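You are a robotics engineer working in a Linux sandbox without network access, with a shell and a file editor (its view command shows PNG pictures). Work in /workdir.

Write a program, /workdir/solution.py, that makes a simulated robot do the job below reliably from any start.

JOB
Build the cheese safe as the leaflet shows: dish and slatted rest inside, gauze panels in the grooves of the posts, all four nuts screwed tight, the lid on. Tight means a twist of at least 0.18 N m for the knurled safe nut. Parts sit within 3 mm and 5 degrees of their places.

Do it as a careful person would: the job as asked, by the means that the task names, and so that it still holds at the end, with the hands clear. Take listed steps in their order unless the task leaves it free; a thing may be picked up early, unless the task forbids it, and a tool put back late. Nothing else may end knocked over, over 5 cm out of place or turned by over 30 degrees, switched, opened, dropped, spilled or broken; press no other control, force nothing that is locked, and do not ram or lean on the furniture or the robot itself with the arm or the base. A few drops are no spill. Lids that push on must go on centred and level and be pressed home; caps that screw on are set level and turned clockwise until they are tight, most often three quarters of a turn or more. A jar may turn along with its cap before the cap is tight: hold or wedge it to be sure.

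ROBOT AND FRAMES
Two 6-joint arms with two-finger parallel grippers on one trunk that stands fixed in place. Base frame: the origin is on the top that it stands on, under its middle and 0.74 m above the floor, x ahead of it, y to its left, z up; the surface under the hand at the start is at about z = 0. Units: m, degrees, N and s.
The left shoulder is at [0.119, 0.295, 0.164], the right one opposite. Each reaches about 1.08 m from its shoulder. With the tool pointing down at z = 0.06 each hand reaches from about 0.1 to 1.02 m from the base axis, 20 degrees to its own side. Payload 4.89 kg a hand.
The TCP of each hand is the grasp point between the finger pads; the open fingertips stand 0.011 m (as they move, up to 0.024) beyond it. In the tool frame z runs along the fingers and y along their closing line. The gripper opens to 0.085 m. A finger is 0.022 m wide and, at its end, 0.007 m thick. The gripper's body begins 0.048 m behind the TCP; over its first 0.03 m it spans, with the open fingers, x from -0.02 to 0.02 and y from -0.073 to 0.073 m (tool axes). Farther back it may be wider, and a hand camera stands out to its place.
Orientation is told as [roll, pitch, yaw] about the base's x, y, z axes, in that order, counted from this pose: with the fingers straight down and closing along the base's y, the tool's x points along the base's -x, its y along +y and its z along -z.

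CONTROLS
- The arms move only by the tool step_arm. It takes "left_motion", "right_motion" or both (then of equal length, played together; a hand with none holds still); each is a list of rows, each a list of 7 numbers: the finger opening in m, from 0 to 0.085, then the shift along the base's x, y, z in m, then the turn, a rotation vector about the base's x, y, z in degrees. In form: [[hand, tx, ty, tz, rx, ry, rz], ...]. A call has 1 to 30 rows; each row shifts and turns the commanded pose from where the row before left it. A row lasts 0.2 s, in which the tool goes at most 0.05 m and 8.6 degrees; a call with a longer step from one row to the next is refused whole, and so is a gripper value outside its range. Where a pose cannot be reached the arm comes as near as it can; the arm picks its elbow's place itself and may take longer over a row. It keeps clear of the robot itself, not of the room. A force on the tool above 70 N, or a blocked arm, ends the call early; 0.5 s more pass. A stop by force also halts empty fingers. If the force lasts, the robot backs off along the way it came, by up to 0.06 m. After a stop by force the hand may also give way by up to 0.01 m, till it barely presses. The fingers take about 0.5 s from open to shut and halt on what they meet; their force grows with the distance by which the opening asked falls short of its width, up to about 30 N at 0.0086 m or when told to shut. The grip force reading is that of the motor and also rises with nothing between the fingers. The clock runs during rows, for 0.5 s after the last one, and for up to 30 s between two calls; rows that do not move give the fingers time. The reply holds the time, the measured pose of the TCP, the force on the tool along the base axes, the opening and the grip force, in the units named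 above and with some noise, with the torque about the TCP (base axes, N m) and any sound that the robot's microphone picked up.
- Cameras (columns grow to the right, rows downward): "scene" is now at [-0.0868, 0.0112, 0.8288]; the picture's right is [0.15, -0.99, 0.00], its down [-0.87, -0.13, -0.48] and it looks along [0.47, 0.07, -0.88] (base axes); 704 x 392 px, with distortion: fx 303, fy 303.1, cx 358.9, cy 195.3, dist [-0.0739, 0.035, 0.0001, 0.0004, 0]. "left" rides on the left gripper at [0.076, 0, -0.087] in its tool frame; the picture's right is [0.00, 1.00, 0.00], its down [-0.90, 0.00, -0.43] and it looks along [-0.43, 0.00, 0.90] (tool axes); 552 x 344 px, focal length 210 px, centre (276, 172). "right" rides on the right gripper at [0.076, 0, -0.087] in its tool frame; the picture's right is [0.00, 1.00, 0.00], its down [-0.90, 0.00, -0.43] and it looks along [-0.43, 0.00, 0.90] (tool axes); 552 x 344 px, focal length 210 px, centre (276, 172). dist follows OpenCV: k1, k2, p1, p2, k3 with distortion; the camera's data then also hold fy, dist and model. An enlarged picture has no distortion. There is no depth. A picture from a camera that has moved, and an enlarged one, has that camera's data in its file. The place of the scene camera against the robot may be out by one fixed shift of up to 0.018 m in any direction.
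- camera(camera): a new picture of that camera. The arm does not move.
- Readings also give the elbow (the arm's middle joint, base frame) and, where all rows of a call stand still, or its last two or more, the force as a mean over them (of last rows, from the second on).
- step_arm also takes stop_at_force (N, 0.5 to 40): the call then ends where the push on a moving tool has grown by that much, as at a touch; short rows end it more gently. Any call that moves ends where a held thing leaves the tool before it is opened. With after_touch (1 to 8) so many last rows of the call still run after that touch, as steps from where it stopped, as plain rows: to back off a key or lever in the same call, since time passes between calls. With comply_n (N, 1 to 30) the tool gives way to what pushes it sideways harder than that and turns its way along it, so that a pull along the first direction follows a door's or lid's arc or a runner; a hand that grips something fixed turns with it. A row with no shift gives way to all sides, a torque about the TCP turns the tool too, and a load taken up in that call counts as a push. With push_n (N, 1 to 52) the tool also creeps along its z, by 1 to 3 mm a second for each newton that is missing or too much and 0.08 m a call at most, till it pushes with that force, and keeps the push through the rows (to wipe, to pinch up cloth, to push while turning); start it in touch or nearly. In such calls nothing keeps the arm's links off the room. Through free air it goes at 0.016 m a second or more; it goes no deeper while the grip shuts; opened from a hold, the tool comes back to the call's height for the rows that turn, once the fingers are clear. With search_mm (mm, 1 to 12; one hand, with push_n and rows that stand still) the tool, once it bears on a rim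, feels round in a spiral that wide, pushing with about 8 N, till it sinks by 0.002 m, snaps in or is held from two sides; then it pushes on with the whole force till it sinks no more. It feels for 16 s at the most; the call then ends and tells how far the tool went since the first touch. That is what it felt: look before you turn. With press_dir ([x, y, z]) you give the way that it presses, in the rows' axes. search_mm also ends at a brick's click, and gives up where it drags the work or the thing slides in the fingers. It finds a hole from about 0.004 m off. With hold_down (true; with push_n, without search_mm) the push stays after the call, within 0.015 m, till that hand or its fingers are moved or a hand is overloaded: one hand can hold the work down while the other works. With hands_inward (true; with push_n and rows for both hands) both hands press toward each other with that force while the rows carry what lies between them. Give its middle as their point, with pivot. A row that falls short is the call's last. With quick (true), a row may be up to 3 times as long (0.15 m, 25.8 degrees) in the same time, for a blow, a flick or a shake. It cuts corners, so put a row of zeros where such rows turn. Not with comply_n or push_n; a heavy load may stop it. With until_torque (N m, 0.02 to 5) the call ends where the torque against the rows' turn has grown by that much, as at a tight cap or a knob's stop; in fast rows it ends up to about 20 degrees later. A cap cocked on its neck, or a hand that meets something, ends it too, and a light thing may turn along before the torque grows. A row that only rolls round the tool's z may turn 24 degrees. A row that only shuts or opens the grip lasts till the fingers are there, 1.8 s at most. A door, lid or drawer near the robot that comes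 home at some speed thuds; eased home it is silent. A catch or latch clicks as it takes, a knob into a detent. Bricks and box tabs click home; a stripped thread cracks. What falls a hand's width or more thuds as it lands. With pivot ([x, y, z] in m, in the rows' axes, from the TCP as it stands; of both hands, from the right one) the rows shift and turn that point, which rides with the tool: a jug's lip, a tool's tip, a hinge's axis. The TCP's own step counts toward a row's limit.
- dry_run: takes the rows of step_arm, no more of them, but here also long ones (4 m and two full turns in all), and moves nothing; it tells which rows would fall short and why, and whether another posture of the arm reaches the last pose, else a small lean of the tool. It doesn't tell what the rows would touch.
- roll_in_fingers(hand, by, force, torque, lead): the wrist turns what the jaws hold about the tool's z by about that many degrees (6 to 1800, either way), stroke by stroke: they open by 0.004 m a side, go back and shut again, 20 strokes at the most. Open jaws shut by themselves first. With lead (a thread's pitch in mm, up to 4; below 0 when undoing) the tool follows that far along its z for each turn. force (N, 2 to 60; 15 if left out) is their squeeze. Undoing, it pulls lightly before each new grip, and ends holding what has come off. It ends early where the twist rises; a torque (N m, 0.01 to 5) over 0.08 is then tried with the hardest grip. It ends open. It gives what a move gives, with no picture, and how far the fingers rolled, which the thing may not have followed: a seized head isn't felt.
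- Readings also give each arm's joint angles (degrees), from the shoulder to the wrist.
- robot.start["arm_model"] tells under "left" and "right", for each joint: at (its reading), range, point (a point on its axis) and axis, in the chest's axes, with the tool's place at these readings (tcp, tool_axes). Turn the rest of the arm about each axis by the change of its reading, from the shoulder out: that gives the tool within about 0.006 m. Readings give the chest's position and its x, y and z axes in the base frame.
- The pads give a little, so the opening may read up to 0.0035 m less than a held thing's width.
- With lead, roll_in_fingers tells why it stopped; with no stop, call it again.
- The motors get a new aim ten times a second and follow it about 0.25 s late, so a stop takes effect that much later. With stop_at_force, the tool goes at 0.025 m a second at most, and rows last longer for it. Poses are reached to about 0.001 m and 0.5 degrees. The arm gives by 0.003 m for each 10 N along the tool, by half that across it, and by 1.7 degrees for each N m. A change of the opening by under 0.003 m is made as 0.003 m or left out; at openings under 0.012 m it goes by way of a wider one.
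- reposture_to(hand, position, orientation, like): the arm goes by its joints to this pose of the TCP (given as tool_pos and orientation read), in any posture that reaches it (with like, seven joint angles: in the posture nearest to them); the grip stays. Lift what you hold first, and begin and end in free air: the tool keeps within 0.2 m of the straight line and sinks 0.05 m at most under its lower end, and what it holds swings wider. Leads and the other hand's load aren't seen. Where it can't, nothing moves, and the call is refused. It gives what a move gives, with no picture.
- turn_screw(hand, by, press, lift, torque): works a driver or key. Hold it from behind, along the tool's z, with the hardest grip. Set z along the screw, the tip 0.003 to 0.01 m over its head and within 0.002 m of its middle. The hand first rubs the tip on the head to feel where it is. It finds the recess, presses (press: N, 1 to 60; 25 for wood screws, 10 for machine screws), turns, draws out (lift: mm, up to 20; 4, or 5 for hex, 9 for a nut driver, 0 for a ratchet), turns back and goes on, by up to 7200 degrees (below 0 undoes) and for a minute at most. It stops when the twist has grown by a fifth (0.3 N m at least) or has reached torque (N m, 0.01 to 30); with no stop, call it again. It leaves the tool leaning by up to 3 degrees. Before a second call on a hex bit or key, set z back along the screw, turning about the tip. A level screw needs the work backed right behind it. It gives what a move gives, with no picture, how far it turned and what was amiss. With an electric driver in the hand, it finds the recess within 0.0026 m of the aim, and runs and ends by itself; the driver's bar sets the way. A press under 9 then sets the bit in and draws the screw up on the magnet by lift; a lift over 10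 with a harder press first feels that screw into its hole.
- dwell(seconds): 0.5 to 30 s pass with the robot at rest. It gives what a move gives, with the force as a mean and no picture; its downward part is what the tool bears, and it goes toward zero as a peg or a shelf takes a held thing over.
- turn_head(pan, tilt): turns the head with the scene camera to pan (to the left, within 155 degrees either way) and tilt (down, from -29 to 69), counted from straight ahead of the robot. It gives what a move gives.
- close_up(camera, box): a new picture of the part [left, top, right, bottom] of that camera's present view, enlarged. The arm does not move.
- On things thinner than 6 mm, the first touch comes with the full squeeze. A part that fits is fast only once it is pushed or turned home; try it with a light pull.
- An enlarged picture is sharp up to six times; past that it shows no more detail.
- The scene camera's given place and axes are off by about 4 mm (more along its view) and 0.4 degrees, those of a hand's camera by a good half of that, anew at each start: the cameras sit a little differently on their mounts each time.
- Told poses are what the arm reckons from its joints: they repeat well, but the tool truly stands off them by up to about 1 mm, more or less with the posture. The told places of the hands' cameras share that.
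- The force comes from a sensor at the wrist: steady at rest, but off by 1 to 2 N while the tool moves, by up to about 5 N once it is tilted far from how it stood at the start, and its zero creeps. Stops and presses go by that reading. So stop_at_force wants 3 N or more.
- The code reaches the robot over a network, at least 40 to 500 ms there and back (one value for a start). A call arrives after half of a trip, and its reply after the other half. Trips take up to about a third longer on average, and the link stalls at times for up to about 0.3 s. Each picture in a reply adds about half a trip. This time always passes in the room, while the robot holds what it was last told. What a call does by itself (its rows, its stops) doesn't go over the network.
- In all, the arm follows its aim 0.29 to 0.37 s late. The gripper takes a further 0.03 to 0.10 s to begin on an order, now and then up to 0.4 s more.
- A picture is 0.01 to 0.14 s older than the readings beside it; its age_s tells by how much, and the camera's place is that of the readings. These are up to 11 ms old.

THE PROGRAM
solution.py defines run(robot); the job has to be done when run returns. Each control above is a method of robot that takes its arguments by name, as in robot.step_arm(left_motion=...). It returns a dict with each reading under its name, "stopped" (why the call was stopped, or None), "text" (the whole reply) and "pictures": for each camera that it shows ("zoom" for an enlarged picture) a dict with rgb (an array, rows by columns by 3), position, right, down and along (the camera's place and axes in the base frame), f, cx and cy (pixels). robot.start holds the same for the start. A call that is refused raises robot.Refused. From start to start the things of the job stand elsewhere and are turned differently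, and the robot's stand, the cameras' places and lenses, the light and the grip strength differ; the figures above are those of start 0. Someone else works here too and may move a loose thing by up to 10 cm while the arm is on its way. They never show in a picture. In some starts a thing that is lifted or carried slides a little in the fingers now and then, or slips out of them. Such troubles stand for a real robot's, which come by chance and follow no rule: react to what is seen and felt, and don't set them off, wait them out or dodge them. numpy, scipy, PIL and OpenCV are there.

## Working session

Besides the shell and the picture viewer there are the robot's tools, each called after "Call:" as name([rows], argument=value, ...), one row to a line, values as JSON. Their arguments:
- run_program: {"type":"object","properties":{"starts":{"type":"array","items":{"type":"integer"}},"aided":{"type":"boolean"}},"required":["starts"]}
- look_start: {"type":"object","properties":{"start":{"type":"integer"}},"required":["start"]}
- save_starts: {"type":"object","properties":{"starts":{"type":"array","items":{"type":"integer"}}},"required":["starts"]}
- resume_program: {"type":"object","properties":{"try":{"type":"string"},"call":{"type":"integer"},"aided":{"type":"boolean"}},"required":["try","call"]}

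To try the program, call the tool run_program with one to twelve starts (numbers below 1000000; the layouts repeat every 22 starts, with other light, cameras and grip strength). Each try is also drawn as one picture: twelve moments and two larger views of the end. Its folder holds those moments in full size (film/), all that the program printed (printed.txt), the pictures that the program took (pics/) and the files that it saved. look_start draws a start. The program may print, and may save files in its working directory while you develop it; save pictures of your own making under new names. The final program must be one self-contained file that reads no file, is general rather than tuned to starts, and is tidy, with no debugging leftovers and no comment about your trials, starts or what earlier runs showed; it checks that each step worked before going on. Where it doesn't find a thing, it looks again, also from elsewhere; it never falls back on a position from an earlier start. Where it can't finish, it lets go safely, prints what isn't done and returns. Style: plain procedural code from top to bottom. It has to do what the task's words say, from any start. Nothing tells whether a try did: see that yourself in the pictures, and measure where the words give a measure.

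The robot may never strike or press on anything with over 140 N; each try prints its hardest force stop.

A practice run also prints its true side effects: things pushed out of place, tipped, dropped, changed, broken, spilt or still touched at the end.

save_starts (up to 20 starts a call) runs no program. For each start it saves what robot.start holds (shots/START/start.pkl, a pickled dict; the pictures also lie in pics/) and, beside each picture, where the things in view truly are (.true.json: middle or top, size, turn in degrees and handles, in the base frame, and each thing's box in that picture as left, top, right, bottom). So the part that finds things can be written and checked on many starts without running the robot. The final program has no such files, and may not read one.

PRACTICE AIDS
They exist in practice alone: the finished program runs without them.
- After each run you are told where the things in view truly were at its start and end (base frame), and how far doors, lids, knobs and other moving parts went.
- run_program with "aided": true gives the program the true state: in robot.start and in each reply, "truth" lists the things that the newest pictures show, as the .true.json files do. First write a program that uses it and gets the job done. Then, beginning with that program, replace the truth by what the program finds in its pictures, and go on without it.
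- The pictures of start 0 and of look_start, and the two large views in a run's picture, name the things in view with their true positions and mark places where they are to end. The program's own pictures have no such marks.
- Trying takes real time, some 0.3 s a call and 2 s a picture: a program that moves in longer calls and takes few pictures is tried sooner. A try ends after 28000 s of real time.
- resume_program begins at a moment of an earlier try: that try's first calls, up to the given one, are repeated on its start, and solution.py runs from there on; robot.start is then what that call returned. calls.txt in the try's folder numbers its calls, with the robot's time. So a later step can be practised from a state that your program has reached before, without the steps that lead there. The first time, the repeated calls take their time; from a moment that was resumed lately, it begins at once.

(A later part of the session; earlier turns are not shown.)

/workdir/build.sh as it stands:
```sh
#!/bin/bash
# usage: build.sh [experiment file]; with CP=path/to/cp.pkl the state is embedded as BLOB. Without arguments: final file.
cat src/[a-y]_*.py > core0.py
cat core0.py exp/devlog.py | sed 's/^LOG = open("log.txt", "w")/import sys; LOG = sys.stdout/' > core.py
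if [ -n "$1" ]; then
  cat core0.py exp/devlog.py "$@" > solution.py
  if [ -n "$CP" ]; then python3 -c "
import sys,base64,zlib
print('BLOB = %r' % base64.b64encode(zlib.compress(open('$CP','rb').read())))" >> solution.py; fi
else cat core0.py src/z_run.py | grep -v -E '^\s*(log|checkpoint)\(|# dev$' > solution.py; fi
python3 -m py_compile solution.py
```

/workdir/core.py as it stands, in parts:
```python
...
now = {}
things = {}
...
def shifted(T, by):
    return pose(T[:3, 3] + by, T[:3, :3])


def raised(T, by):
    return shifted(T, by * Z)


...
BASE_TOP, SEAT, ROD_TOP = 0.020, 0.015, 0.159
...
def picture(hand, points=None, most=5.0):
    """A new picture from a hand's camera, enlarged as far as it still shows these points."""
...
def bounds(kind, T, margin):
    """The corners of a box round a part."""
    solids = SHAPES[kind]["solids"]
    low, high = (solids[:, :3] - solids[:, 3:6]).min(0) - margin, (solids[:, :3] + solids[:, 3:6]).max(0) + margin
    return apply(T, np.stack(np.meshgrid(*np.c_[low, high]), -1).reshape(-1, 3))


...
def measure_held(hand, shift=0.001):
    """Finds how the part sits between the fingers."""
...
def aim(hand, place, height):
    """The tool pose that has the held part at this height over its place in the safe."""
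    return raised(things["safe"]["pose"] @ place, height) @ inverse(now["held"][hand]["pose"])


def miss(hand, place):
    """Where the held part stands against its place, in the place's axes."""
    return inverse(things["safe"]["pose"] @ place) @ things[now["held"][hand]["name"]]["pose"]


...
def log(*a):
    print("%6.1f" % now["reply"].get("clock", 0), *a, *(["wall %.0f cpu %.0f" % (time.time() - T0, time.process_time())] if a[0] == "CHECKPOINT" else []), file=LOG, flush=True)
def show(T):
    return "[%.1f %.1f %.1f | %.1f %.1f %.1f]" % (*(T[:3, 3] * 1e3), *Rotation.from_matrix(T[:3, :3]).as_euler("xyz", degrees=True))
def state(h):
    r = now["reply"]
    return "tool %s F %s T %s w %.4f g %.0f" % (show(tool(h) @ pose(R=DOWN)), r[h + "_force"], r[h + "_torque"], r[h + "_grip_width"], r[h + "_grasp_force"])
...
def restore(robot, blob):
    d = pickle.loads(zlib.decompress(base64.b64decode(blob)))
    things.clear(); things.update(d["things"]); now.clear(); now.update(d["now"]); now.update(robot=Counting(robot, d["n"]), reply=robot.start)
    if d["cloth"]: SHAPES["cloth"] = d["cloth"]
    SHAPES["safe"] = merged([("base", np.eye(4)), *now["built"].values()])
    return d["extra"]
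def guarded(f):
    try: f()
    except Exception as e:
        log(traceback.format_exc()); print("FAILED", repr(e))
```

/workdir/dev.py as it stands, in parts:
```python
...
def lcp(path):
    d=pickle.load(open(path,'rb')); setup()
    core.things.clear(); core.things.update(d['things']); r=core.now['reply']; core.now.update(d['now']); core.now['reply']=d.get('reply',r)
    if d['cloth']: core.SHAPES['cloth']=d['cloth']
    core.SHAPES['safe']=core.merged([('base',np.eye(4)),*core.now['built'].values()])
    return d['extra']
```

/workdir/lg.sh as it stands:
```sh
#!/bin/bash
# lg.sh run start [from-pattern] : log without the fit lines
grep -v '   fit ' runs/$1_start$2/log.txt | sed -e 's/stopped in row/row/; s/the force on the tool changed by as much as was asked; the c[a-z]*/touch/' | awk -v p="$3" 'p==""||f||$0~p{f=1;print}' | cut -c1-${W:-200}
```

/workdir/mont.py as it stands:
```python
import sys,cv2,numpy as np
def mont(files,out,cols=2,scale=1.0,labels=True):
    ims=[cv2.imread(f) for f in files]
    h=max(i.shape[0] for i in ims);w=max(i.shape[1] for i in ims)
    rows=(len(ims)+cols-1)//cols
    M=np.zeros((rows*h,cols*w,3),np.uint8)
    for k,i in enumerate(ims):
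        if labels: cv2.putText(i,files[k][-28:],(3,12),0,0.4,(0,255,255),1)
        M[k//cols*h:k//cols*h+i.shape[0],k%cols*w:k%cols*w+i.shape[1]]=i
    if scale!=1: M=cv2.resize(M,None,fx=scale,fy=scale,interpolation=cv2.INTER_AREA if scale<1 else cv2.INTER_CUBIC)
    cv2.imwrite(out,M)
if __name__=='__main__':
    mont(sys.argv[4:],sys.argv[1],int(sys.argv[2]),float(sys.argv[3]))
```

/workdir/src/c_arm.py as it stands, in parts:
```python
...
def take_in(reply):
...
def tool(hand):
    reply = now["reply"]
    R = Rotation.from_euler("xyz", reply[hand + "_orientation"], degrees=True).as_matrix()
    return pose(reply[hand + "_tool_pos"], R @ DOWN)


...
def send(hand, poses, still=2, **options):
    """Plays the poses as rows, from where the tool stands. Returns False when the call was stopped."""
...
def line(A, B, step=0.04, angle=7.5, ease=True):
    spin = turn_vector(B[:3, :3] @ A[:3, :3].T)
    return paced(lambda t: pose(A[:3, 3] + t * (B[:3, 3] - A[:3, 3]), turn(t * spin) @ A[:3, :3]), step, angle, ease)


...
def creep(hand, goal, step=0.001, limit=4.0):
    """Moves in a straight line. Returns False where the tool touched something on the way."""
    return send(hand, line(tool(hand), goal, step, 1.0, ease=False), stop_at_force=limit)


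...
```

```bash
cd /workdir && cat > exp/p1.py <<'E'
def run(robot):
    ex = restore(robot, BLOB); place = ex["place"]
    def body():
        hand = "left"
        place[2, 3] = SEAT
        creep(hand, aim(hand, place, 0.148), 0.005, 8.0)
        creep(hand, aim(hand, place, 0.126), 0.002, 8.0)
        pic = picture(hand, bounds("post", things["post 4"]["pose"], 0.01))
        for limit in (4, 10, 20):
            for d in ((0, 0), (0, 0), (.7, 0), (-.7, 0), (0, .7), (0, -.7), (1.4, 0), (0, 1.4)):
                a = np.array([d[0], d[1], 0]) * 1e-3
                send(hand, line(tool(hand), shifted(aim(hand, place, 0.124), a), 0.004), still=1)
                ok = creep(hand, shifted(aim(hand, place, 0.110), a), 0.002, limit)
                log("limit", limit, d, ok, show(miss(hand, place)), state(hand))
        for d in ((0, 0), (.7, 0), (-.7, 0), (0, .7), (0, -.7), (1.4, 0), (0, 1.4)):
            a = np.array([d[0], d[1], 0]) * 1e-3
            send(hand, line(tool(hand), shifted(aim(hand, place, 0.124), a), 0.004), still=1)
            G = shifted(aim(hand, place, 0.118), a)
            send(hand, [G], still=2)
            log("   pressed", d, show(miss(hand, place)), state(hand))
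            ring = [shifted(G, 0.0012 * np.array([np.cos(t), np.sin(t), 0])) for t in np.arange(12) * np.pi / 6] + [G]
            send(hand, ring)
            log("wiggled", d, show(miss(hand, place)), state(hand))
        measure_held(hand)
        log(now["robot"].dry_run(left_motion=[[0, -0.25, 0.3, -0.1, 0, 0, 0], [0, -0.1, 0, 0, 0, 0, 0]]))
    guarded(body)
E
CP=runs/012_start121/cp_117.pkl ./build.sh exp/p1.py
```

```text
(no output)
```

Call:
resume_program(try="012_start121", call=117)

```text
start 121: the program ran to its end; ended at 349 s after 74 calls; force stops 0; side effects: cs post3 is still touched; picture: runs/016_start121/film.png
truly, at the start (base frame, m): cheese safe base middle [0.194, -0.01, 0.08], turned -176.0 degrees; grooved safe post middle [0.225, 0.484, 0.066], turned 90.0 degrees; grooved safe post middle [0.225, 0.418, 0.066], turned 90.0 degrees; grooved safe post middle [0.225, 0.352, 0.066], turned 90.0 degrees; grooved safe post middle [0.225, 0.286, 0.066], turned 90.0 degrees; long gauze panel middle [0.375, 0.385, 0.063], turned -90.0 degrees; long gauze panel middle [0.44, 0.385, 0.063], turned -90.0 degrees; short gauze panel middle [0.305, 0.454, 0.063], turned -90.0 degrees; short gauze panel middle [0.305, 0.316, 0.063], turned -90.0 degrees; little vinegar dish middle [0.606, 0.246, 0.014], turned -132.0 degrees; slatted cheese rest middle [0.571, 0.403, 0.03], turned 100.0 degrees; safe top frame middle [0.386, -0.285, 0.024], turned -90.0 degrees; cheese safe lid middle [0.242, -0.233, 0.03], turned -90.0 degrees; knurled safe nut middle [0.092, -0.314, 0.009], turned 161.0 degrees; knurled safe nut middle [0.401, -0.136, 0.009], turned 173.0 degrees; knurled safe nut middle [0.271, -0.347, 0.017],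 turned -90.0 degrees
truly, at the end (base frame, m): cheese safe base middle [0.409, 0.05, 0.08], turned -90.0 degrees; grooved safe post middle [0.225, 0.484, 0.066], turned 90.0 degrees; grooved safe post middle [0.225, 0.418, 0.066], turned 90.0 degrees; grooved safe post middle [0.225, 0.352, 0.066], turned 90.0 degrees; grooved safe post middle [0.472, -0.044, 0.195], turned 90.0 degrees; long gauze panel middle [0.375, 0.385, 0.063], turned -90.0 degrees; long gauze panel middle [0.44, 0.385, 0.063], turned -90.0 degrees; short gauze panel middle [0.305, 0.454, 0.063], turned -90.0 degrees; short gauze panel middle [0.305, 0.316, 0.063], turned -90.0 degrees; little vinegar dish middle [0.41, 0.049, 0.025], turned 14.0 degrees; slatted cheese rest middle [0.409, 0.05, 0.037], turned -90.0 degrees; safe top frame middle [0.386, -0.285, 0.024], turned -90.0 degrees; cheese safe lid middle [0.242, -0.233, 0.03], turned -90.0 degrees; knurled safe nut middle [0.092, -0.314, 0.009], turned 161.0 degrees; knurled safe nut middle [0.401, -0.136, 0.009], turned 173.0 degrees; knurled safe nut middle [0.271, -0.347, 0.017], turned -90.0 degrees
```

```bash
cd /workdir; W=600 ./lg.sh 016 121 | grep -v STOP | sed -e 's/tool \[[^]]*\]//; s/ w 0.*//'
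```

```text
 215.8 limit 4 (0, 0) True [0.2 0.2 110.2 | 0.1 -0.1 0.2]  F [-0.5, 0.3, -0.5] T [-0.12, -0.06, -0.01]
 220.3 limit 4 (0, 0) True [-0.5 -0.6 110.8 | -0.3 0.3 0.2]  F [-0.4, 0.5, -0.4] T [-0.12, 0.02, 0.01]
 223.7 limit 4 (0.7, 0) False [0.7 -1.6 120.8 | -0.1 -0.3 -0.2]  F [-0.2, 0.9, 0.1] T [-0.16, 0.0, 0.01]
 226.4 limit 4 (-0.7, 0) False [-0.4 1.5 120.7 | 0.2 0.2 -0.2]  F [0.2, 0.9, 0.8] T [-0.14, -0.04, 0.02]
 229.4 limit 4 (0, 0.7) False [0.4 -0.2 120.8 | -0.2 -0.1 0.4]  F [-0.6, 1.0, 0.4] T [-0.2, -0.1, 0.0]
 233.2 limit 4 (0, -0.7) True [-0.8 0.3 110.3 | 0.1 0.1 -0.1]  F [-0.5, 1.5, -0.3] T [-0.11, -0.08, 0.02]
 237.7 limit 4 (1.4, 0) True [0.3 -1.4 109.2 | -0.1 -0.2 -0.1]  F [-1.0, 1.0, -0.1] T [-0.15, -0.12, 0.01]
 241.2 limit 4 (0, 1.4) False [1.2 -0.6 121.1 | -0.2 -0.1 -0.1]  F [-0.5, 0.4, 0.6] T [-0.16, -0.09, -0.01]
 244.2 limit 10 (0, 0) False [0.0 -0.3 120.8 | 0.1 0.2 -0.1]  F [0.0, 1.1, 1.0] T [-0.15, -0.15, 0.03]
 247.4 limit 10 (0, 0) False [-0.2 0.2 120.6 | 0.1 0.0 0.3]  F [-0.1, 1.4, 0.5] T [-0.2, -0.1, 0.0]
 250.8 limit 10 (0.7, 0) False [0.8 -1.0 120.9 | -0.2 -0.3 -0.2]  F [-0.4, 1.0, 0.7] T [-0.19, -0.08, 0.01]
 253.9 limit 10 (-0.7, 0) False [-0.6 1.1 120.8 | 0.1 0.1 -0.2]  F [-0.4, 1.4, 0.5] T [-0.18, -0.11, 0.0]
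 257.8 limit 10 (0, 0.7) True [0.4 -0.2 110.3 | -0.3 -0.1 -0.2]  F [-0.3, 0.3, 0.0] T [-0.31, -0.07, 0.0]
 262.2 limit 10 (0, -0.7) True [-0.4 -0.2 109.7 | -0.1 -0.2 0.2]  F [0.1, 1.5, 0.3] T [-0.15, -0.03, 0.02]
 266.9 limit 10 (1.4, 0) True [-0.2 -1.5 110.5 | -0.1 0.0 -0.4]  F [-1.7, 1.6, 0.4] T [-0.09, -0.04, 0.0]
 270.5 limit 10 (0, 1.4) False [0.8 -0.6 121.0 | -0.3 0.1 0.2]  F [0.0, 0.6, 0.8] T [-0.2, -0.18, 0.0]
 274.4 limit 20 (0, 0) True [-0.8 -0.2 118.9 | 0.1 0.3 -0.4]  F [-0.8, 2.0, 16.9] T [-0.06, 0.0, 0.01]
 278.1 limit 20 (0, 0) True [0.2 0.8 115.3 | -0.1 -0.1 0.2]  F [-0.9, 1.3, 17.7] T [-0.2, 0.02, 0.02]
 281.5 limit 20 (0.7, 0) True [1.0 -0.8 115.2 | 0.0 -0.2 -0.3]  F [-1.8, 1.9, 10.7] T [-0.07, 0.0, 0.0]
 285.4 limit 20 (-0.7, 0) True [-1.0 1.5 115.1 | 0.1 0.2 0.2]  F [-1.0, 1.4, 11.2] T [-0.04, 0.0, 0.0]
 289.2 limit 20 (0, 0.7) True [0.8 -0.1 114.9 | -0.2 -0.1 -0.3]  F [-1.0, 1.5, 9.2] T [-0.18, 0.1, 0.01]
 293.1 limit 20 (0, -0.7) True [-0.5 0.1 110.0 | -0.2 -0.1 0.2]  F [0.2, 1.4, -0.3] T [-0.23, 0.02, 0.01]
 297.8 limit 20 (1.4, 0) True [0.6 -1.3 110.3 | -0.1 -0.1 0.1]  F [-0.5, 1.5, 0.0] T [-0.23, -0.06, 0.01]
 302.2 limit 20 (0, 1.4) True [0.7 -0.5 115.2 | -0.1 0.1 -0.4]  F [-1.8, 1.4, 11.1] T [-0.25, 0.07, 0.0]
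 305.3    pressed (0, 0) [0.6 0.2 118.1 | 0.0 -0.3 0.1]  F [0.7, 1.6, -0.7] T [-0.21, -0.19, -0.01]
 309.0 wiggled (0, 0) [-0.6 -0.1 117.7 | -0.1 0.3 -0.3]  F [-0.1, 0.9, -0.9] T [-0.15, -0.02, 0.01]
 311.9    pressed (0.7, 0) [0.0 -1.9 118.7 | -0.3 -0.1 -0.3]  F [-1.6, 1.3, -0.1] T [-0.23, 0.02, -0.02]
 315.6 wiggled (0.7, 0) [-0.3 -0.7 117.8 | 0.0 0.3 -0.2]  F [-0.6, 1.1, 0.0] T [-0.18, -0.09, 0.0]
 318.5    pressed (-0.7, 0) [-0.8 0.9 117.9 | 0.0 0.1 0.1]  F [0.8, 1.3, 0.3] T [-0.23, -0.08, -0.01]
 322.2 wiggled (-0.7, 0) [0.3 1.6 117.8 | 0.1 0.0 0.1]  F [-0.2, 1.1, -0.6] T [-0.18, -0.05, 0.01]
 325.1    pressed (0, 0.7) [1.1 -0.2 118.0 | -0.1 -0.2 0.1]  F [-0.8, 0.2, 0.3] T [-0.23, -0.06, 0.03]
 328.8 wiggled (0, 0.7) [1.4 -0.2 117.3 | -0.1 -0.2 0.1]  F [-0.7, 0.5, -0.2] T [-0.26, -0.05, 0.01]
 331.7    pressed (0, -0.7) [-1.1 -0.5 117.6 | -0.2 0.2 -0.4]  F [-0.6, 1.0, 0.2] T [-0.09, -0.1, 0.0]
 335.4 wiggled (0, -0.7) [-1.0 -0.9 118.5 | -0.2 0.1 0.1]  F [-0.6, 2.4, -0.4] T [-0.12, -0.14, -0.01]
 338.3    pressed (1.4, 0) [0.0 -1.2 117.9 | -0.1 0.1 0.1]  F [-1.1, 1.5, 0.4] T [-0.21, 0.02, 0.01]
 342.0 wiggled (1.4, 0) [-0.5 -1.4 117.8 | -0.1 0.1 -0.4]  F [-0.7, 1.3, -0.2] T [-0.21, -0.11, -0.01]
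 344.9    pressed (0, 1.4) [2.0 -0.7 118.4 | -0.3 -0.1 0.1]  F [0.8, -0.1, 1.4] T [-0.38, -0.2, 0.0]
 348.6 wiggled (0, 1.4) [1.7 0.5 117.5 | 0.4 0.1 0.1]  F [-1.0, 0.9, -0.5] T [-0.33, -0.13, -0.01]
 348.6 held post 4 change [-2.8 0.0 -2.4 | 0.2 2.0 -0.0]
 348.6 {'stopped': None, 'text': "left hand would fall short: row 2 (row 2: the arm would meet the robot's body; short by 0.034 m and 0.0 degrees; no clear posture reaches the last pose from here; it does with the tool turned by [11.0, 11.0, 0.0] degrees about the base axes)", 'left hand would fall short': "row 2 (row 2: the arm would meet the robot's body; short by 0.034 m and 0.0 degrees; no clear posture reaches the last pose from here; it does with the tool turned by [11.0, 11.0, 0.0] degrees about the base axes)", 'pictures': {}}
```

```bash
cd /workdir && cat > exp/p1.py <<'E'
def run(robot):
    ex = restore(robot, BLOB); place = ex["place"]
    def body():
        hand = "left"
        place[2, 3] = SEAT
        creep(hand, aim(hand, place, 0.148), 0.005, 8.0)
        creep(hand, aim(hand, place, 0.126), 0.002, 8.0)
        for mode in ("wiggle", "search"):
          for d in ((.7, 0), (-.7, 0), (0, .7), (0, -.7), (1.4, 0), (0, 1.4), (-1.4, 0)):
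            a = np.array([d[0], d[1], 0]) * 1e-3
            send(hand, line(tool(hand), shifted(aim(hand, place, 0.124), a), 0.012), still=1)
            if creep(hand, shifted(aim(hand, place, 0.114), a), 0.002, 4): 
                log("free", d); continue
            log("   landed", d, show(miss(hand, place)), state(hand))
            if mode == "wiggle":
                G = raised(tool(hand), -0.0022)
                ring = [G] + [shifted(G, 0.002 * min(t / 8, 1) * np.array([np.cos(t), np.sin(t), 0])) for t in np.arange(27) * np.pi / 5] + [G]
                send(hand, ring, still=1)
                log("wiggled", d, show(miss(hand, place)), state(hand))
                log("then", creep(hand, shifted(aim(hand, place, 0.112), a), 0.002, 4))
            else:
                r = take_in(now["robot"].step_arm(left_motion=[[0, 0, 0, 0, 0, 0, 0]] * 2, push_n=7, search_mm=3, press_dir=[0, 0, -1]))
                log("searched", d, show(miss(hand, place)), state(hand), r["stopped"], {k: v for k, v in r.items() if not k.startswith(("left_", "right_", "chest", "text", "pict"))})
          measure_held(hand)
    guarded(body)
E
CP=runs/012_start121/cp_117.pkl ./build.sh exp/p1.py
```

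```text
(no output)
```

Call:
resume_program(try="012_start121", call=117)

```text
start 121: the program ran to its end; ended at 369 s after 50 calls; force stops 0; side effects: cs post3 is still touched; picture: runs/017_start121/film.png
truly, at the start (base frame, m): cheese safe base middle [0.194, -0.01, 0.08], turned -176.0 degrees; grooved safe post middle [0.225, 0.484, 0.066], turned 90.0 degrees; grooved safe post middle [0.225, 0.418, 0.066], turned 90.0 degrees; grooved safe post middle [0.225, 0.352, 0.066], turned 90.0 degrees; grooved safe post middle [0.225, 0.286, 0.066], turned 90.0 degrees; long gauze panel middle [0.375, 0.385, 0.063], turned -90.0 degrees; long gauze panel middle [0.44, 0.385, 0.063], turned -90.0 degrees; short gauze panel middle [0.305, 0.454, 0.063], turned -90.0 degrees; short gauze panel middle [0.305, 0.316, 0.063], turned -90.0 degrees; little vinegar dish middle [0.606, 0.246, 0.014], turned -132.0 degrees; slatted cheese rest middle [0.571, 0.403, 0.03], turned 100.0 degrees; safe top frame middle [0.386, -0.285, 0.024], turned -90.0 degrees; cheese safe lid middle [0.242, -0.233, 0.03], turned -90.0 degrees; knurled safe nut middle [0.092, -0.314, 0.009], turned 161.0 degrees; knurled safe nut middle [0.401, -0.136, 0.009], turned 173.0 degrees; knurled safe nut middle [0.271, -0.347, 0.017], turned -90.0 degrees
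truly, at the end (base frame, m): cheese safe base middle [0.41, 0.05, 0.08], turned -90.0 degrees; grooved safe post middle [0.225, 0.484, 0.066], turned 90.0 degrees; grooved safe post middle [0.225, 0.418, 0.066], turned 90.0 degrees; grooved safe post middle [0.225, 0.352, 0.066], turned 90.0 degrees; grooved safe post middle [0.471, -0.045, 0.171], turned 90.0 degrees; long gauze panel middle [0.375, 0.385, 0.063], turned -90.0 degrees; long gauze panel middle [0.44, 0.385, 0.063], turned -90.0 degrees; short gauze panel middle [0.305, 0.454, 0.063], turned -90.0 degrees; short gauze panel middle [0.305, 0.316, 0.063], turned -90.0 degrees; little vinegar dish middle [0.411, 0.049, 0.025], turned 14.0 degrees; slatted cheese rest middle [0.41, 0.05, 0.037], turned -90.0 degrees; safe top frame middle [0.386, -0.285, 0.024], turned -90.0 degrees; cheese safe lid middle [0.242, -0.233, 0.03], turned -90.0 degrees; knurled safe nut middle [0.092, -0.314, 0.009], turned 161.0 degrees; knurled safe nut middle [0.401, -0.136, 0.009], turned 173.0 degrees; knurled safe nut middle [0.271, -0.347, 0.017], turned -90.0 degrees
```

```bash
cd /workdir; W=600 ./lg.sh 017 121 | grep -v STOP | sed -e 's/tool \[[^]]*\]//; s/ w 0.0[0-9]* g [0-9]*//'
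```

```text
 215.4 free (0.7, 0)
 218.2    landed (-0.7, 0) [-0.3 0.8 121.0 | 0.1 -0.1 -0.3]  F [-0.1, 0.7, 0.2] T [-0.12, -0.08, 0.01]
 224.9 wiggled (-0.7, 0) [-0.2 1.6 118.3 | 0.2 -0.1 -0.3]  F [-0.4, 1.2, -0.3] T [-0.18, -0.05, 0.01]
 226.8 then True
 229.6    landed (0, 0.7) [0.6 -0.6 120.7 | -0.1 0.1 -0.1]  F [-0.4, 0.9, 0.7] T [-0.13, -0.05, 0.01]
 236.3 wiggled (0, 0.7) [0.4 -0.2 118.6 | -0.1 0.1 -0.1]  F [-0.8, 1.1, -0.7] T [-0.19, -0.12, -0.01]
 238.3 then True
 241.1    landed (0, -0.7) [-0.3 -0.4 120.5 | -0.1 -0.1 -0.1]  F [-1.0, 1.2, 0.4] T [-0.06, -0.05, -0.01]
 247.8 wiggled (0, -0.7) [-1.2 -0.2 118.7 | -0.1 0.2 -0.1]  F [-0.5, 1.7, -0.7] T [-0.09, -0.02, 0.01]
 249.7 then True
 252.7    landed (1.4, 0) [0.6 -1.5 120.5 | -0.2 -0.3 -0.2]  F [-0.9, 0.9, 0.8] T [-0.14, -0.06, 0.01]
 259.5 wiggled (1.4, 0) [-0.3 -1.2 118.0 | 0.0 0.2 0.1]  F [-0.2, 0.8, -0.3] T [-0.13, 0.01, 0.0]
 261.2 then True
 264.0    landed (0, 1.4) [1.0 0.1 120.5 | 0.1 0.0 0.2]  F [0.0, 0.3, 0.9] T [-0.36, -0.11, 0.02]
 270.8 wiggled (0, 1.4) [1.6 0.3 118.2 | 0.2 -0.2 0.1]  F [-0.2, 1.3, -0.4] T [-0.22, -0.03, 0.0]
 272.7 then True
 275.6    landed (-1.4, 0) [-0.1 0.9 120.4 | -0.3 0.2 0.0]  F [-0.4, 1.0, 0.5] T [-0.15, -0.06, 0.0]
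 282.3 wiggled (-1.4, 0) [0.3 1.9 118.6 | 0.1 -0.1 0.0]  F [-0.7, 1.5, -0.4] T [-0.25, -0.06, 0.02]
 284.3 then True
 284.3 held post 4 change [-0.1 -0.1 0.2 | 0.1 -1.2 0.0]
 288.3 free (0.7, 0)
 291.1    landed (-0.7, 0) [0.8 0.8 120.4 | 0.2 -0.2 -0.1]  F [-0.4, 1.2, 1.0] T [-0.18, -0.09, 0.01]
 301.2 searched (-0.7, 0) [-0.8 1.4 40.3 | -0.1 0.3 -0.1]  F [-0.5, 1.4, -0.4] T [-0.23, -0.11, 0.03] None {'stopped': None, 'clock': 301.2, "left joints allow a turn about the tool's z of": [210.0, -140.0], 'the left tool went since the first touch': [-0.0009, -0.0001, -0.0799]}
 305.3    landed (0, 0.7) [0.8 -0.0 120.2 | -0.1 0.3 -0.1]  F [-0.4, 1.0, 0.6] T [-0.2, -0.06, 0.01]
 315.9 searched (0, 0.7) [1.4 -0.3 40.0 | 0.1 0.6 -0.1]  F [-0.8, 0.7, -0.5] T [-0.24, -0.12, 0.03] None {'stopped': None, 'clock': 315.9, "left joints allow a turn about the tool's z of": [210.0, -140.0], 'the left tool went since the first touch': [0.0007, 0.0013, -0.0802]}
 320.1    landed (0, -0.7) [-0.3 0.3 120.1 | -0.0 0.1 -0.1]  F [0.2, 1.4, 1.2] T [-0.07, -0.01, 0.02]
 329.7 searched (0, -0.7) [-1.2 1.4 39.8 | 0.9 0.4 -0.1]  F [0.2, 0.7, 0.0] T [-0.15, -0.09, 0.01] None {'stopped': None, 'clock': 329.7, "left joints allow a turn about the tool's z of": [210.0, -140.0], 'the left tool went since the first touch': [0.0002, -0.0001, -0.0801]}
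 333.9    landed (1.4, 0) [0.3 -1.4 120.1 | -0.0 -0.2 -0.1]  F [-1.2, 1.5, 0.6] T [-0.23, -0.08, 0.0]
 344.6 searched (1.4, 0) [-0.2 -5.6 39.6 | -1.7 0.8 -0.0]  F [-0.7, 1.7, 0.0] T [-0.23, 0.03, 0.01] None {'stopped': None, 'clock': 344.6, "left joints allow a turn about the tool's z of": [210.0, -140.0], 'the left tool went since the first touch': [0.0005, 0.0014, -0.0803]}
 349.0    landed (0, 1.4) [1.2 0.0 119.6 | 0.1 0.1 0.0]  F [-0.3, 1.3, 1.0] T [-0.24, -0.14, 0.01]
 358.9 searched (0, 1.4) [0.2 0.5 39.7 | 0.6 0.4 0.0]  F [-0.8, 1.8, 0.2] T [-0.33, -0.13, 0.01] None {'stopped': None, 'clock': 358.9, "left joints allow a turn about the tool's z of": [210.0, -140.0], 'the left tool went since the first touch': [0.0005, -0.0003, -0.0801]}
 363.3    landed (-1.4, 0) [0.3 2.0 119.7 | 0.3 0.1 0.0]  F [-0.6, 0.9, 1.6] T [-0.23, -0.01, 0.01]
 369.1 searched (-1.4, 0) [0.9 1.3 96.8 | -0.4 0.1 0.0]  F [-0.4, 1.6, -1.3] T [-0.24, -0.09, 0.03] row 2 (left hand): it sank and bears again, or is held from two sides; the commanded pose is now the measured one {'stopped': 'stopped in row 2 (left hand): it sank and bears again, or is held from two sides; the commanded pose is now the measured one', 'clock': 369.1, "left joints allow a turn about the tool's z of": [210.0, -130.0], 'the left tool went since the first touch': [-0.0006, 0.0007, -0.0227], 'stopped in row 2 (left hand)': 'it sa
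 369.1 held post 4 change [-0.6 0.2 0.4 | 0.1 0.6 0.0]
```

```bash
cd /workdir && ls runs/015_start122/pics/*.png | tail -9 | tr '\n' ' '; python3 mont.py v/a.png 2 1.5 $(ls runs/015_start122/pics/*.png | tail -9 | sed -n '1p;4p;5p;9p'); grep '   fit ' runs/015_start122/log.txt | tail -16 | cut -c1-130
```

```text
runs/015_start122/pics/317_left.png runs/015_start122/pics/318_zoom.png runs/015_start122/pics/320_left.png runs/015_start122/pics/321_zoom.png runs/015_start122/pics/326_left.png runs/015_start122/pics/333_left.png runs/015_start122/pics/341_left.png runs/015_start122/pics/348_left.png runs/015_start122/pics/356_left.png  485.4    fit long [346.1 103.5 156.1 | -0.0 0.4 -89.7] share 0.58 0.66 0.51 49 colour 0.63 zoom 1.0
 485.4    fit long [346.1 107.2 157.2 | -0.0 1.9 -89.7] share 0.62 0.70 0.55 50 colour 0.61 zoom 1.0
 485.4    fit safe [408.6 104.6 -1.5 | 0.1 -0.0 89.7] share 0.67 0.72 0.63 1141 colour 0.84 zoom 1.4
 487.2    fit long [345.9 105.4 143.5 | -0.3 0.1 -90.3] share 0.70 0.72 0.67 46 colour 0.67 zoom 1.0
 487.2    fit long [345.9 109.6 144.0 | -0.3 2.1 -90.3] share 0.76 0.77 0.75 49 colour 0.62 zoom 1.0
 487.2    fit safe [408.9 104.4 -1.4 | 0.1 -0.0 89.7] share 0.69 0.74 0.64 1126 colour 0.82 zoom 1.4
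 493.6    fit long [346.4 104.8 132.7 | -0.0 0.1 -90.3] share 0.76 0.77 0.75 51 colour 0.70 zoom 1.0
 493.6    fit long [346.4 108.0 133.0 | -0.0 1.9 -90.3] share 0.62 0.82 0.48 56 colour 0.72 zoom 1.0
 504.1    fit long [348.3 105.4 133.2 | 0.2 0.7 -90.4] share 0.73 0.75 0.72 54 colour 0.66 zoom 1.0
 504.1    fit long [348.3 108.3 133.5 | 0.2 2.3 -90.4] share 0.71 0.76 0.66 57 colour 0.66 zoom 1.0
 514.4    fit long [347.9 104.2 132.1 | -0.0 0.5 -90.5] share 0.71 0.72 0.69 51 colour 0.72 zoom 1.0
 514.4    fit long [347.9 107.6 132.4 | -0.1 2.2 -90.5] share 0.67 0.74 0.61 54 colour 0.70 zoom 1.0
 525.1    fit long [347.1 105.7 132.7 | -0.1 0.4 -90.2] share 0.73 0.74 0.72 55 colour 0.72 zoom 1.0
 525.1    fit long [347.1 108.1 132.9 | -0.0 1.8 -90.2] share 0.71 0.76 0.66 57 colour 0.71 zoom 1.0
 536.7    fit long [348.5 105.8 133.5 | -0.1 0.6 -90.3] share 0.74 0.75 0.73 52 colour 0.69 zoom 1.0
 536.7    fit long [348.5 107.9 133.8 | -0.1 1.9 -90.3] share 0.77 0.79 0.75 53 colour 0.65 zoom 1.0
```

View /workdir/v/a.png

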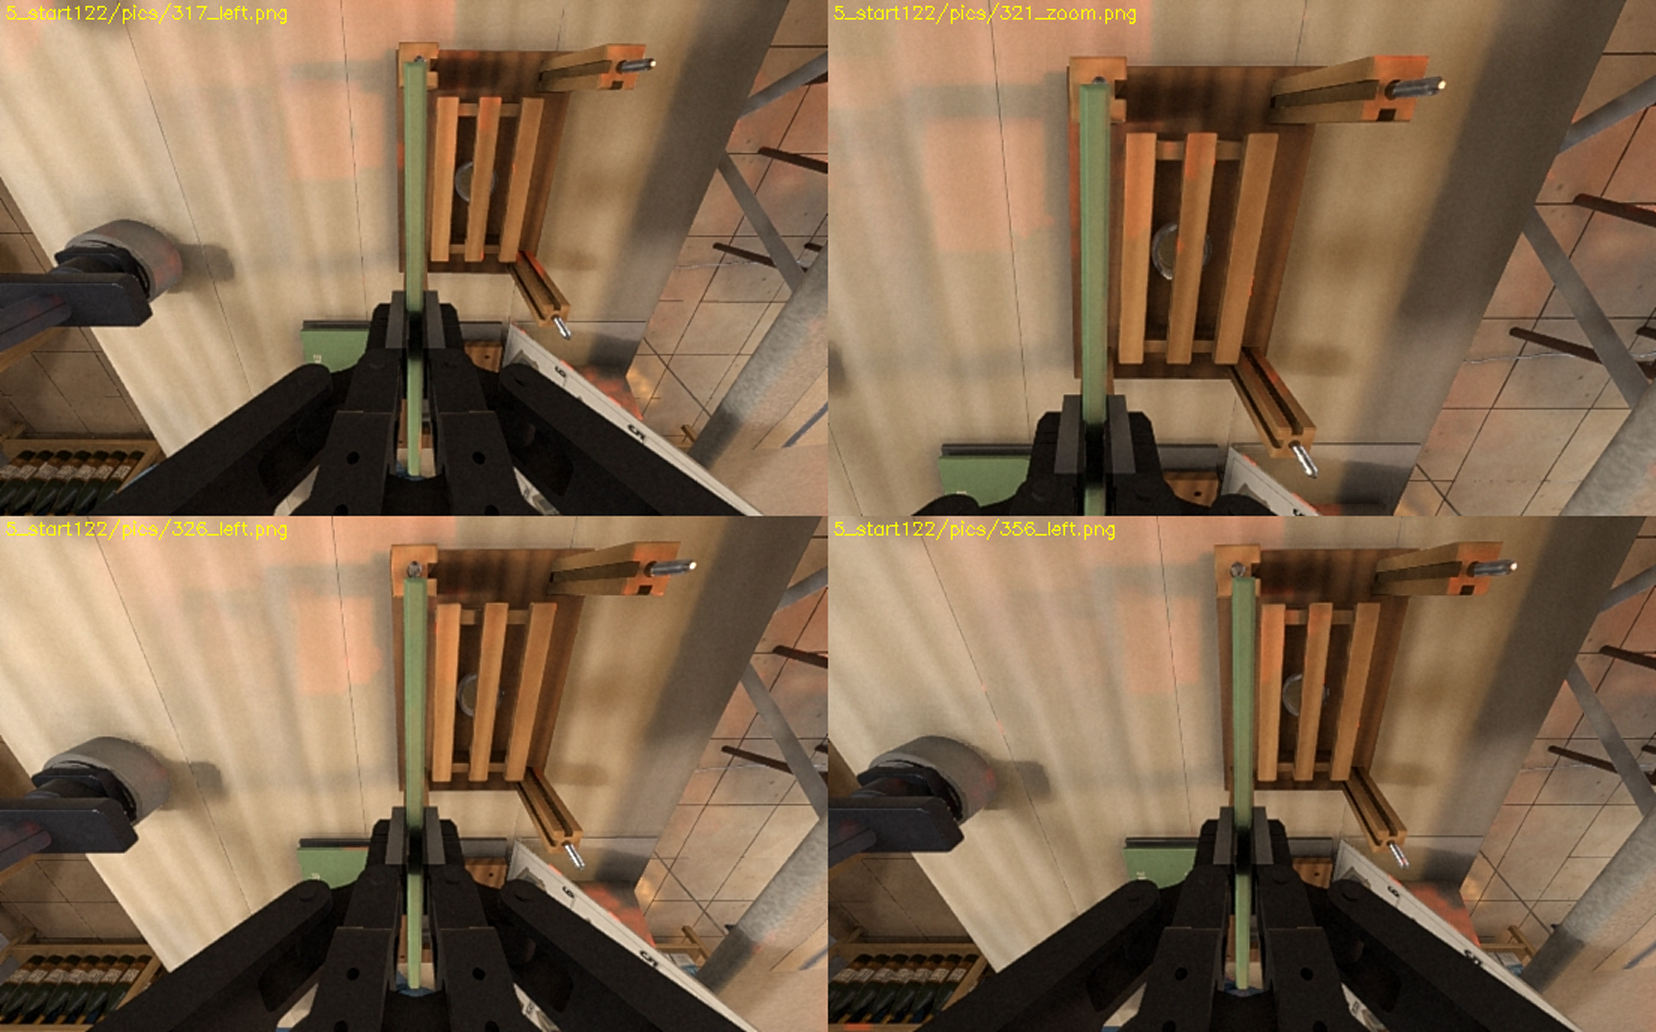

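```bash
cd /workdir && tail -16 runs/015_start128/log.txt | head -5 | cut -c1-150; tail -6 runs/015_start128/calls.txt;  cat > t2.py <<'E'
from dev import *
from core import *
lcp('runs/015_start122/cp_264.pkl')
print({k:show(v['pose']) for k,v in things.items()})
E
python3 t2.py; grep -E "placed|plan" runs/015_start12[25]/log.txt | cut -c14-120
```

```text
  54.0 in slot [-41.2 0.3 36.2 | -179.7 -0.1 90.3] tool [187.7 96.5 37.4 | -0.2 0.1 -6.8] F [0.0, 0.3, -0.3] T [-0.03, 0.01, 0.0] w 0.0467 g 0
  67.5    fit safe [409.9 99.5 1.3 | 0.1 -0.1 90.7] share 0.84 0.86 0.81 365 colour 0.97 zoom 1.1
  71.1 Traceback (most recent call last):
  File "solution.py", line 1451, in guarded
    try: f()
33 57.1 s step_arm
34 63.0 s step_arm
35 64.6 s step_arm
36 67.5 s step_arm
37 67.6 s close_up
38 71.1 s step_arm
{'mast': '[-20.1 0.0 0.0 | 0.0 0.0 0.0]', 'safe': '[408.3 102.8 -1.0 | 0.2 -0.1 89.9]', 'frame': '[386.5 -233.1 14.9 | 0.1 -0.4 89.8]', 'lid': '[242.9 -178.6 9.1 | -0.2 0.6 89.8]', 'tray': '[330.5 -233.1 0.0 | 0.0 0.0 0.0]', 'leaflet': '[490.5 -308.1 0.0 | 0.0 0.0 0.0]', 'furniture': '[665.5 -33.1 0.0 | 0.0 0.0 0.0]', 'cloth': '[0.0 0.0 0.0 | 0.0 0.0 0.0]', 'brass 0': '[271.5 -348.2 0.0 | 0.0 0.0 0.0]', 'brass 1': '[225.3 -340.8 0.0 | 0.0 0.0 0.0]', 'brass 2': '[271.9 -295.8 0.0 | 0.0 0.0 0.0]', 'brass 3': '[118.5 -247.3 0.0 | 0.0 0.0 0.0]', 'brass 4': '[93.2 -4.7 0.0 | 0.0 0.0 0.0]', 'rack': '[331.2 436.1 -1.4 | 0.0 0.0 0.1]', 'long 0': '[376.2 436.1 6.6 | 0.0 -0.0 90.1]', 'long 1': '[441.2 436.2 6.6 | 0.0 -0.0 90.1]', 'short 2': '[306.3 367.0 6.7 | 0.0 -0.0 90.1]', 'short 3': '[306.1 505.0 6.7 | 0.0 -0.0 90.1]'}
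t122/log.txt: 106.2 plan dish cost 0.59 [-3.6 3.0 32.1 | -0.0 -15.0 -40.0]
t122/log.txt: 139.8 placed dish [-0.0 0.3 -1.4 | -0.0 0.5 -0.2]
t122/log.txt: 141.1 plan rest cost 0.42 [0.0 0.0 57.3 | 0.0 0.0 0.0]
t122/log.txt: 180.9 placed rest [-0.4 -0.3 -1.2 | -0.3 0.3 0.1]
t122/log.txt: 182.2 plan post 4 cost 0.54 [0.0 0.0 116.0 | 0.0 0.0 90.0]
t122/log.txt: 250.9 placed post 4 [-0.1 -0.1 0.9 | 0.2 0.2 0.4]
t122/log.txt: 252.3 plan post 5 cost 0.69 [-4.2 0.0 117.5 | 0.0 -15.0 0.0]
t122/log.txt: 303.6 placed post 5 [0.2 0.0 0.9 | -0.2 -0.4 0.0]
t122/log.txt: 304.9 plan post 6 cost 1.18 [-0.0 -8.3 117.6 | 0.0 28.0 -90.0]
t122/log.txt: 322.0 plan post 6 cost 1.18 [-0.0 -8.3 117.6 | 0.0 28.0 -90.0]
t122/log.txt: 369.3 placed post 6 [-0.2 0.1 0.4 | -0.2 0.1 -0.1]
t122/log.txt: 370.6 plan post 7 cost 1.35 [-0.0 -8.3 117.6 | 0.0 28.0 -90.0]
t122/log.txt: 462.0 placed post 7 [-1.7 -0.8 0.5 | -0.1 0.3 -0.4]
t122/log.txt: 463.3 plan long 0 cost 0.41 [0.0 0.0 116.4 | 0.0 0.0 0.0]
t125/log.txt: 108.7 plan dish cost 0.17 [0.0 0.0 30.6 | 0.0 0.0 0.0]
t125/log.txt: 144.2 placed dish [1.6 0.4 -0.5 | -1.4 -10.6 0.5]
t125/log.txt: 145.7 plan rest cost 0.32 [0.0 0.0 57.3 | 0.0 0.0 180.0]
t125/log.txt: 183.7 placed rest [0.0 0.3 -1.4 | 0.2 -0.6 -0.1]
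t125/log.txt: 185.2 plan post 4 cost 0.25 [0.0 0.0 116.0 | 0.0 0.0 -90.0]
t125/log.txt: 233.8 placed post 4 [0.1 0.3 -0.8 | -0.2 0.1 -0.3]
t125/log.txt: 235.3 plan post 5 cost 0.23 [0.0 0.0 116.0 | 0.0 0.0 -90.0]
t125/log.txt: 306.7 placed post 5 [-0.1 0.6 -0.2 | 0.0 -0.0 -0.5]
t125/log.txt: 308.2 plan post 6 cost 0.42 [0.0 0.0 116.0 | 0.0 0.0 180.0]
t125/log.txt: 361.8 placed post 6 [0.2 -0.7 1.0 | -0.1 0.2 0.0]
t125/log.txt: 363.3 plan post 7 cost 0.39 [0.0 0.0 116.0 | 0.0 0.0 0.0]
t125/log.txt: 414.3 placed post 7 [-0.7 -0.6 0.9 | -0.1 -0.1 -0.3]
t125/log.txt: 415.8 plan long 0 cost 0.44 [0.0 0.0 116.4 | 0.0 0.0 180.0]
```

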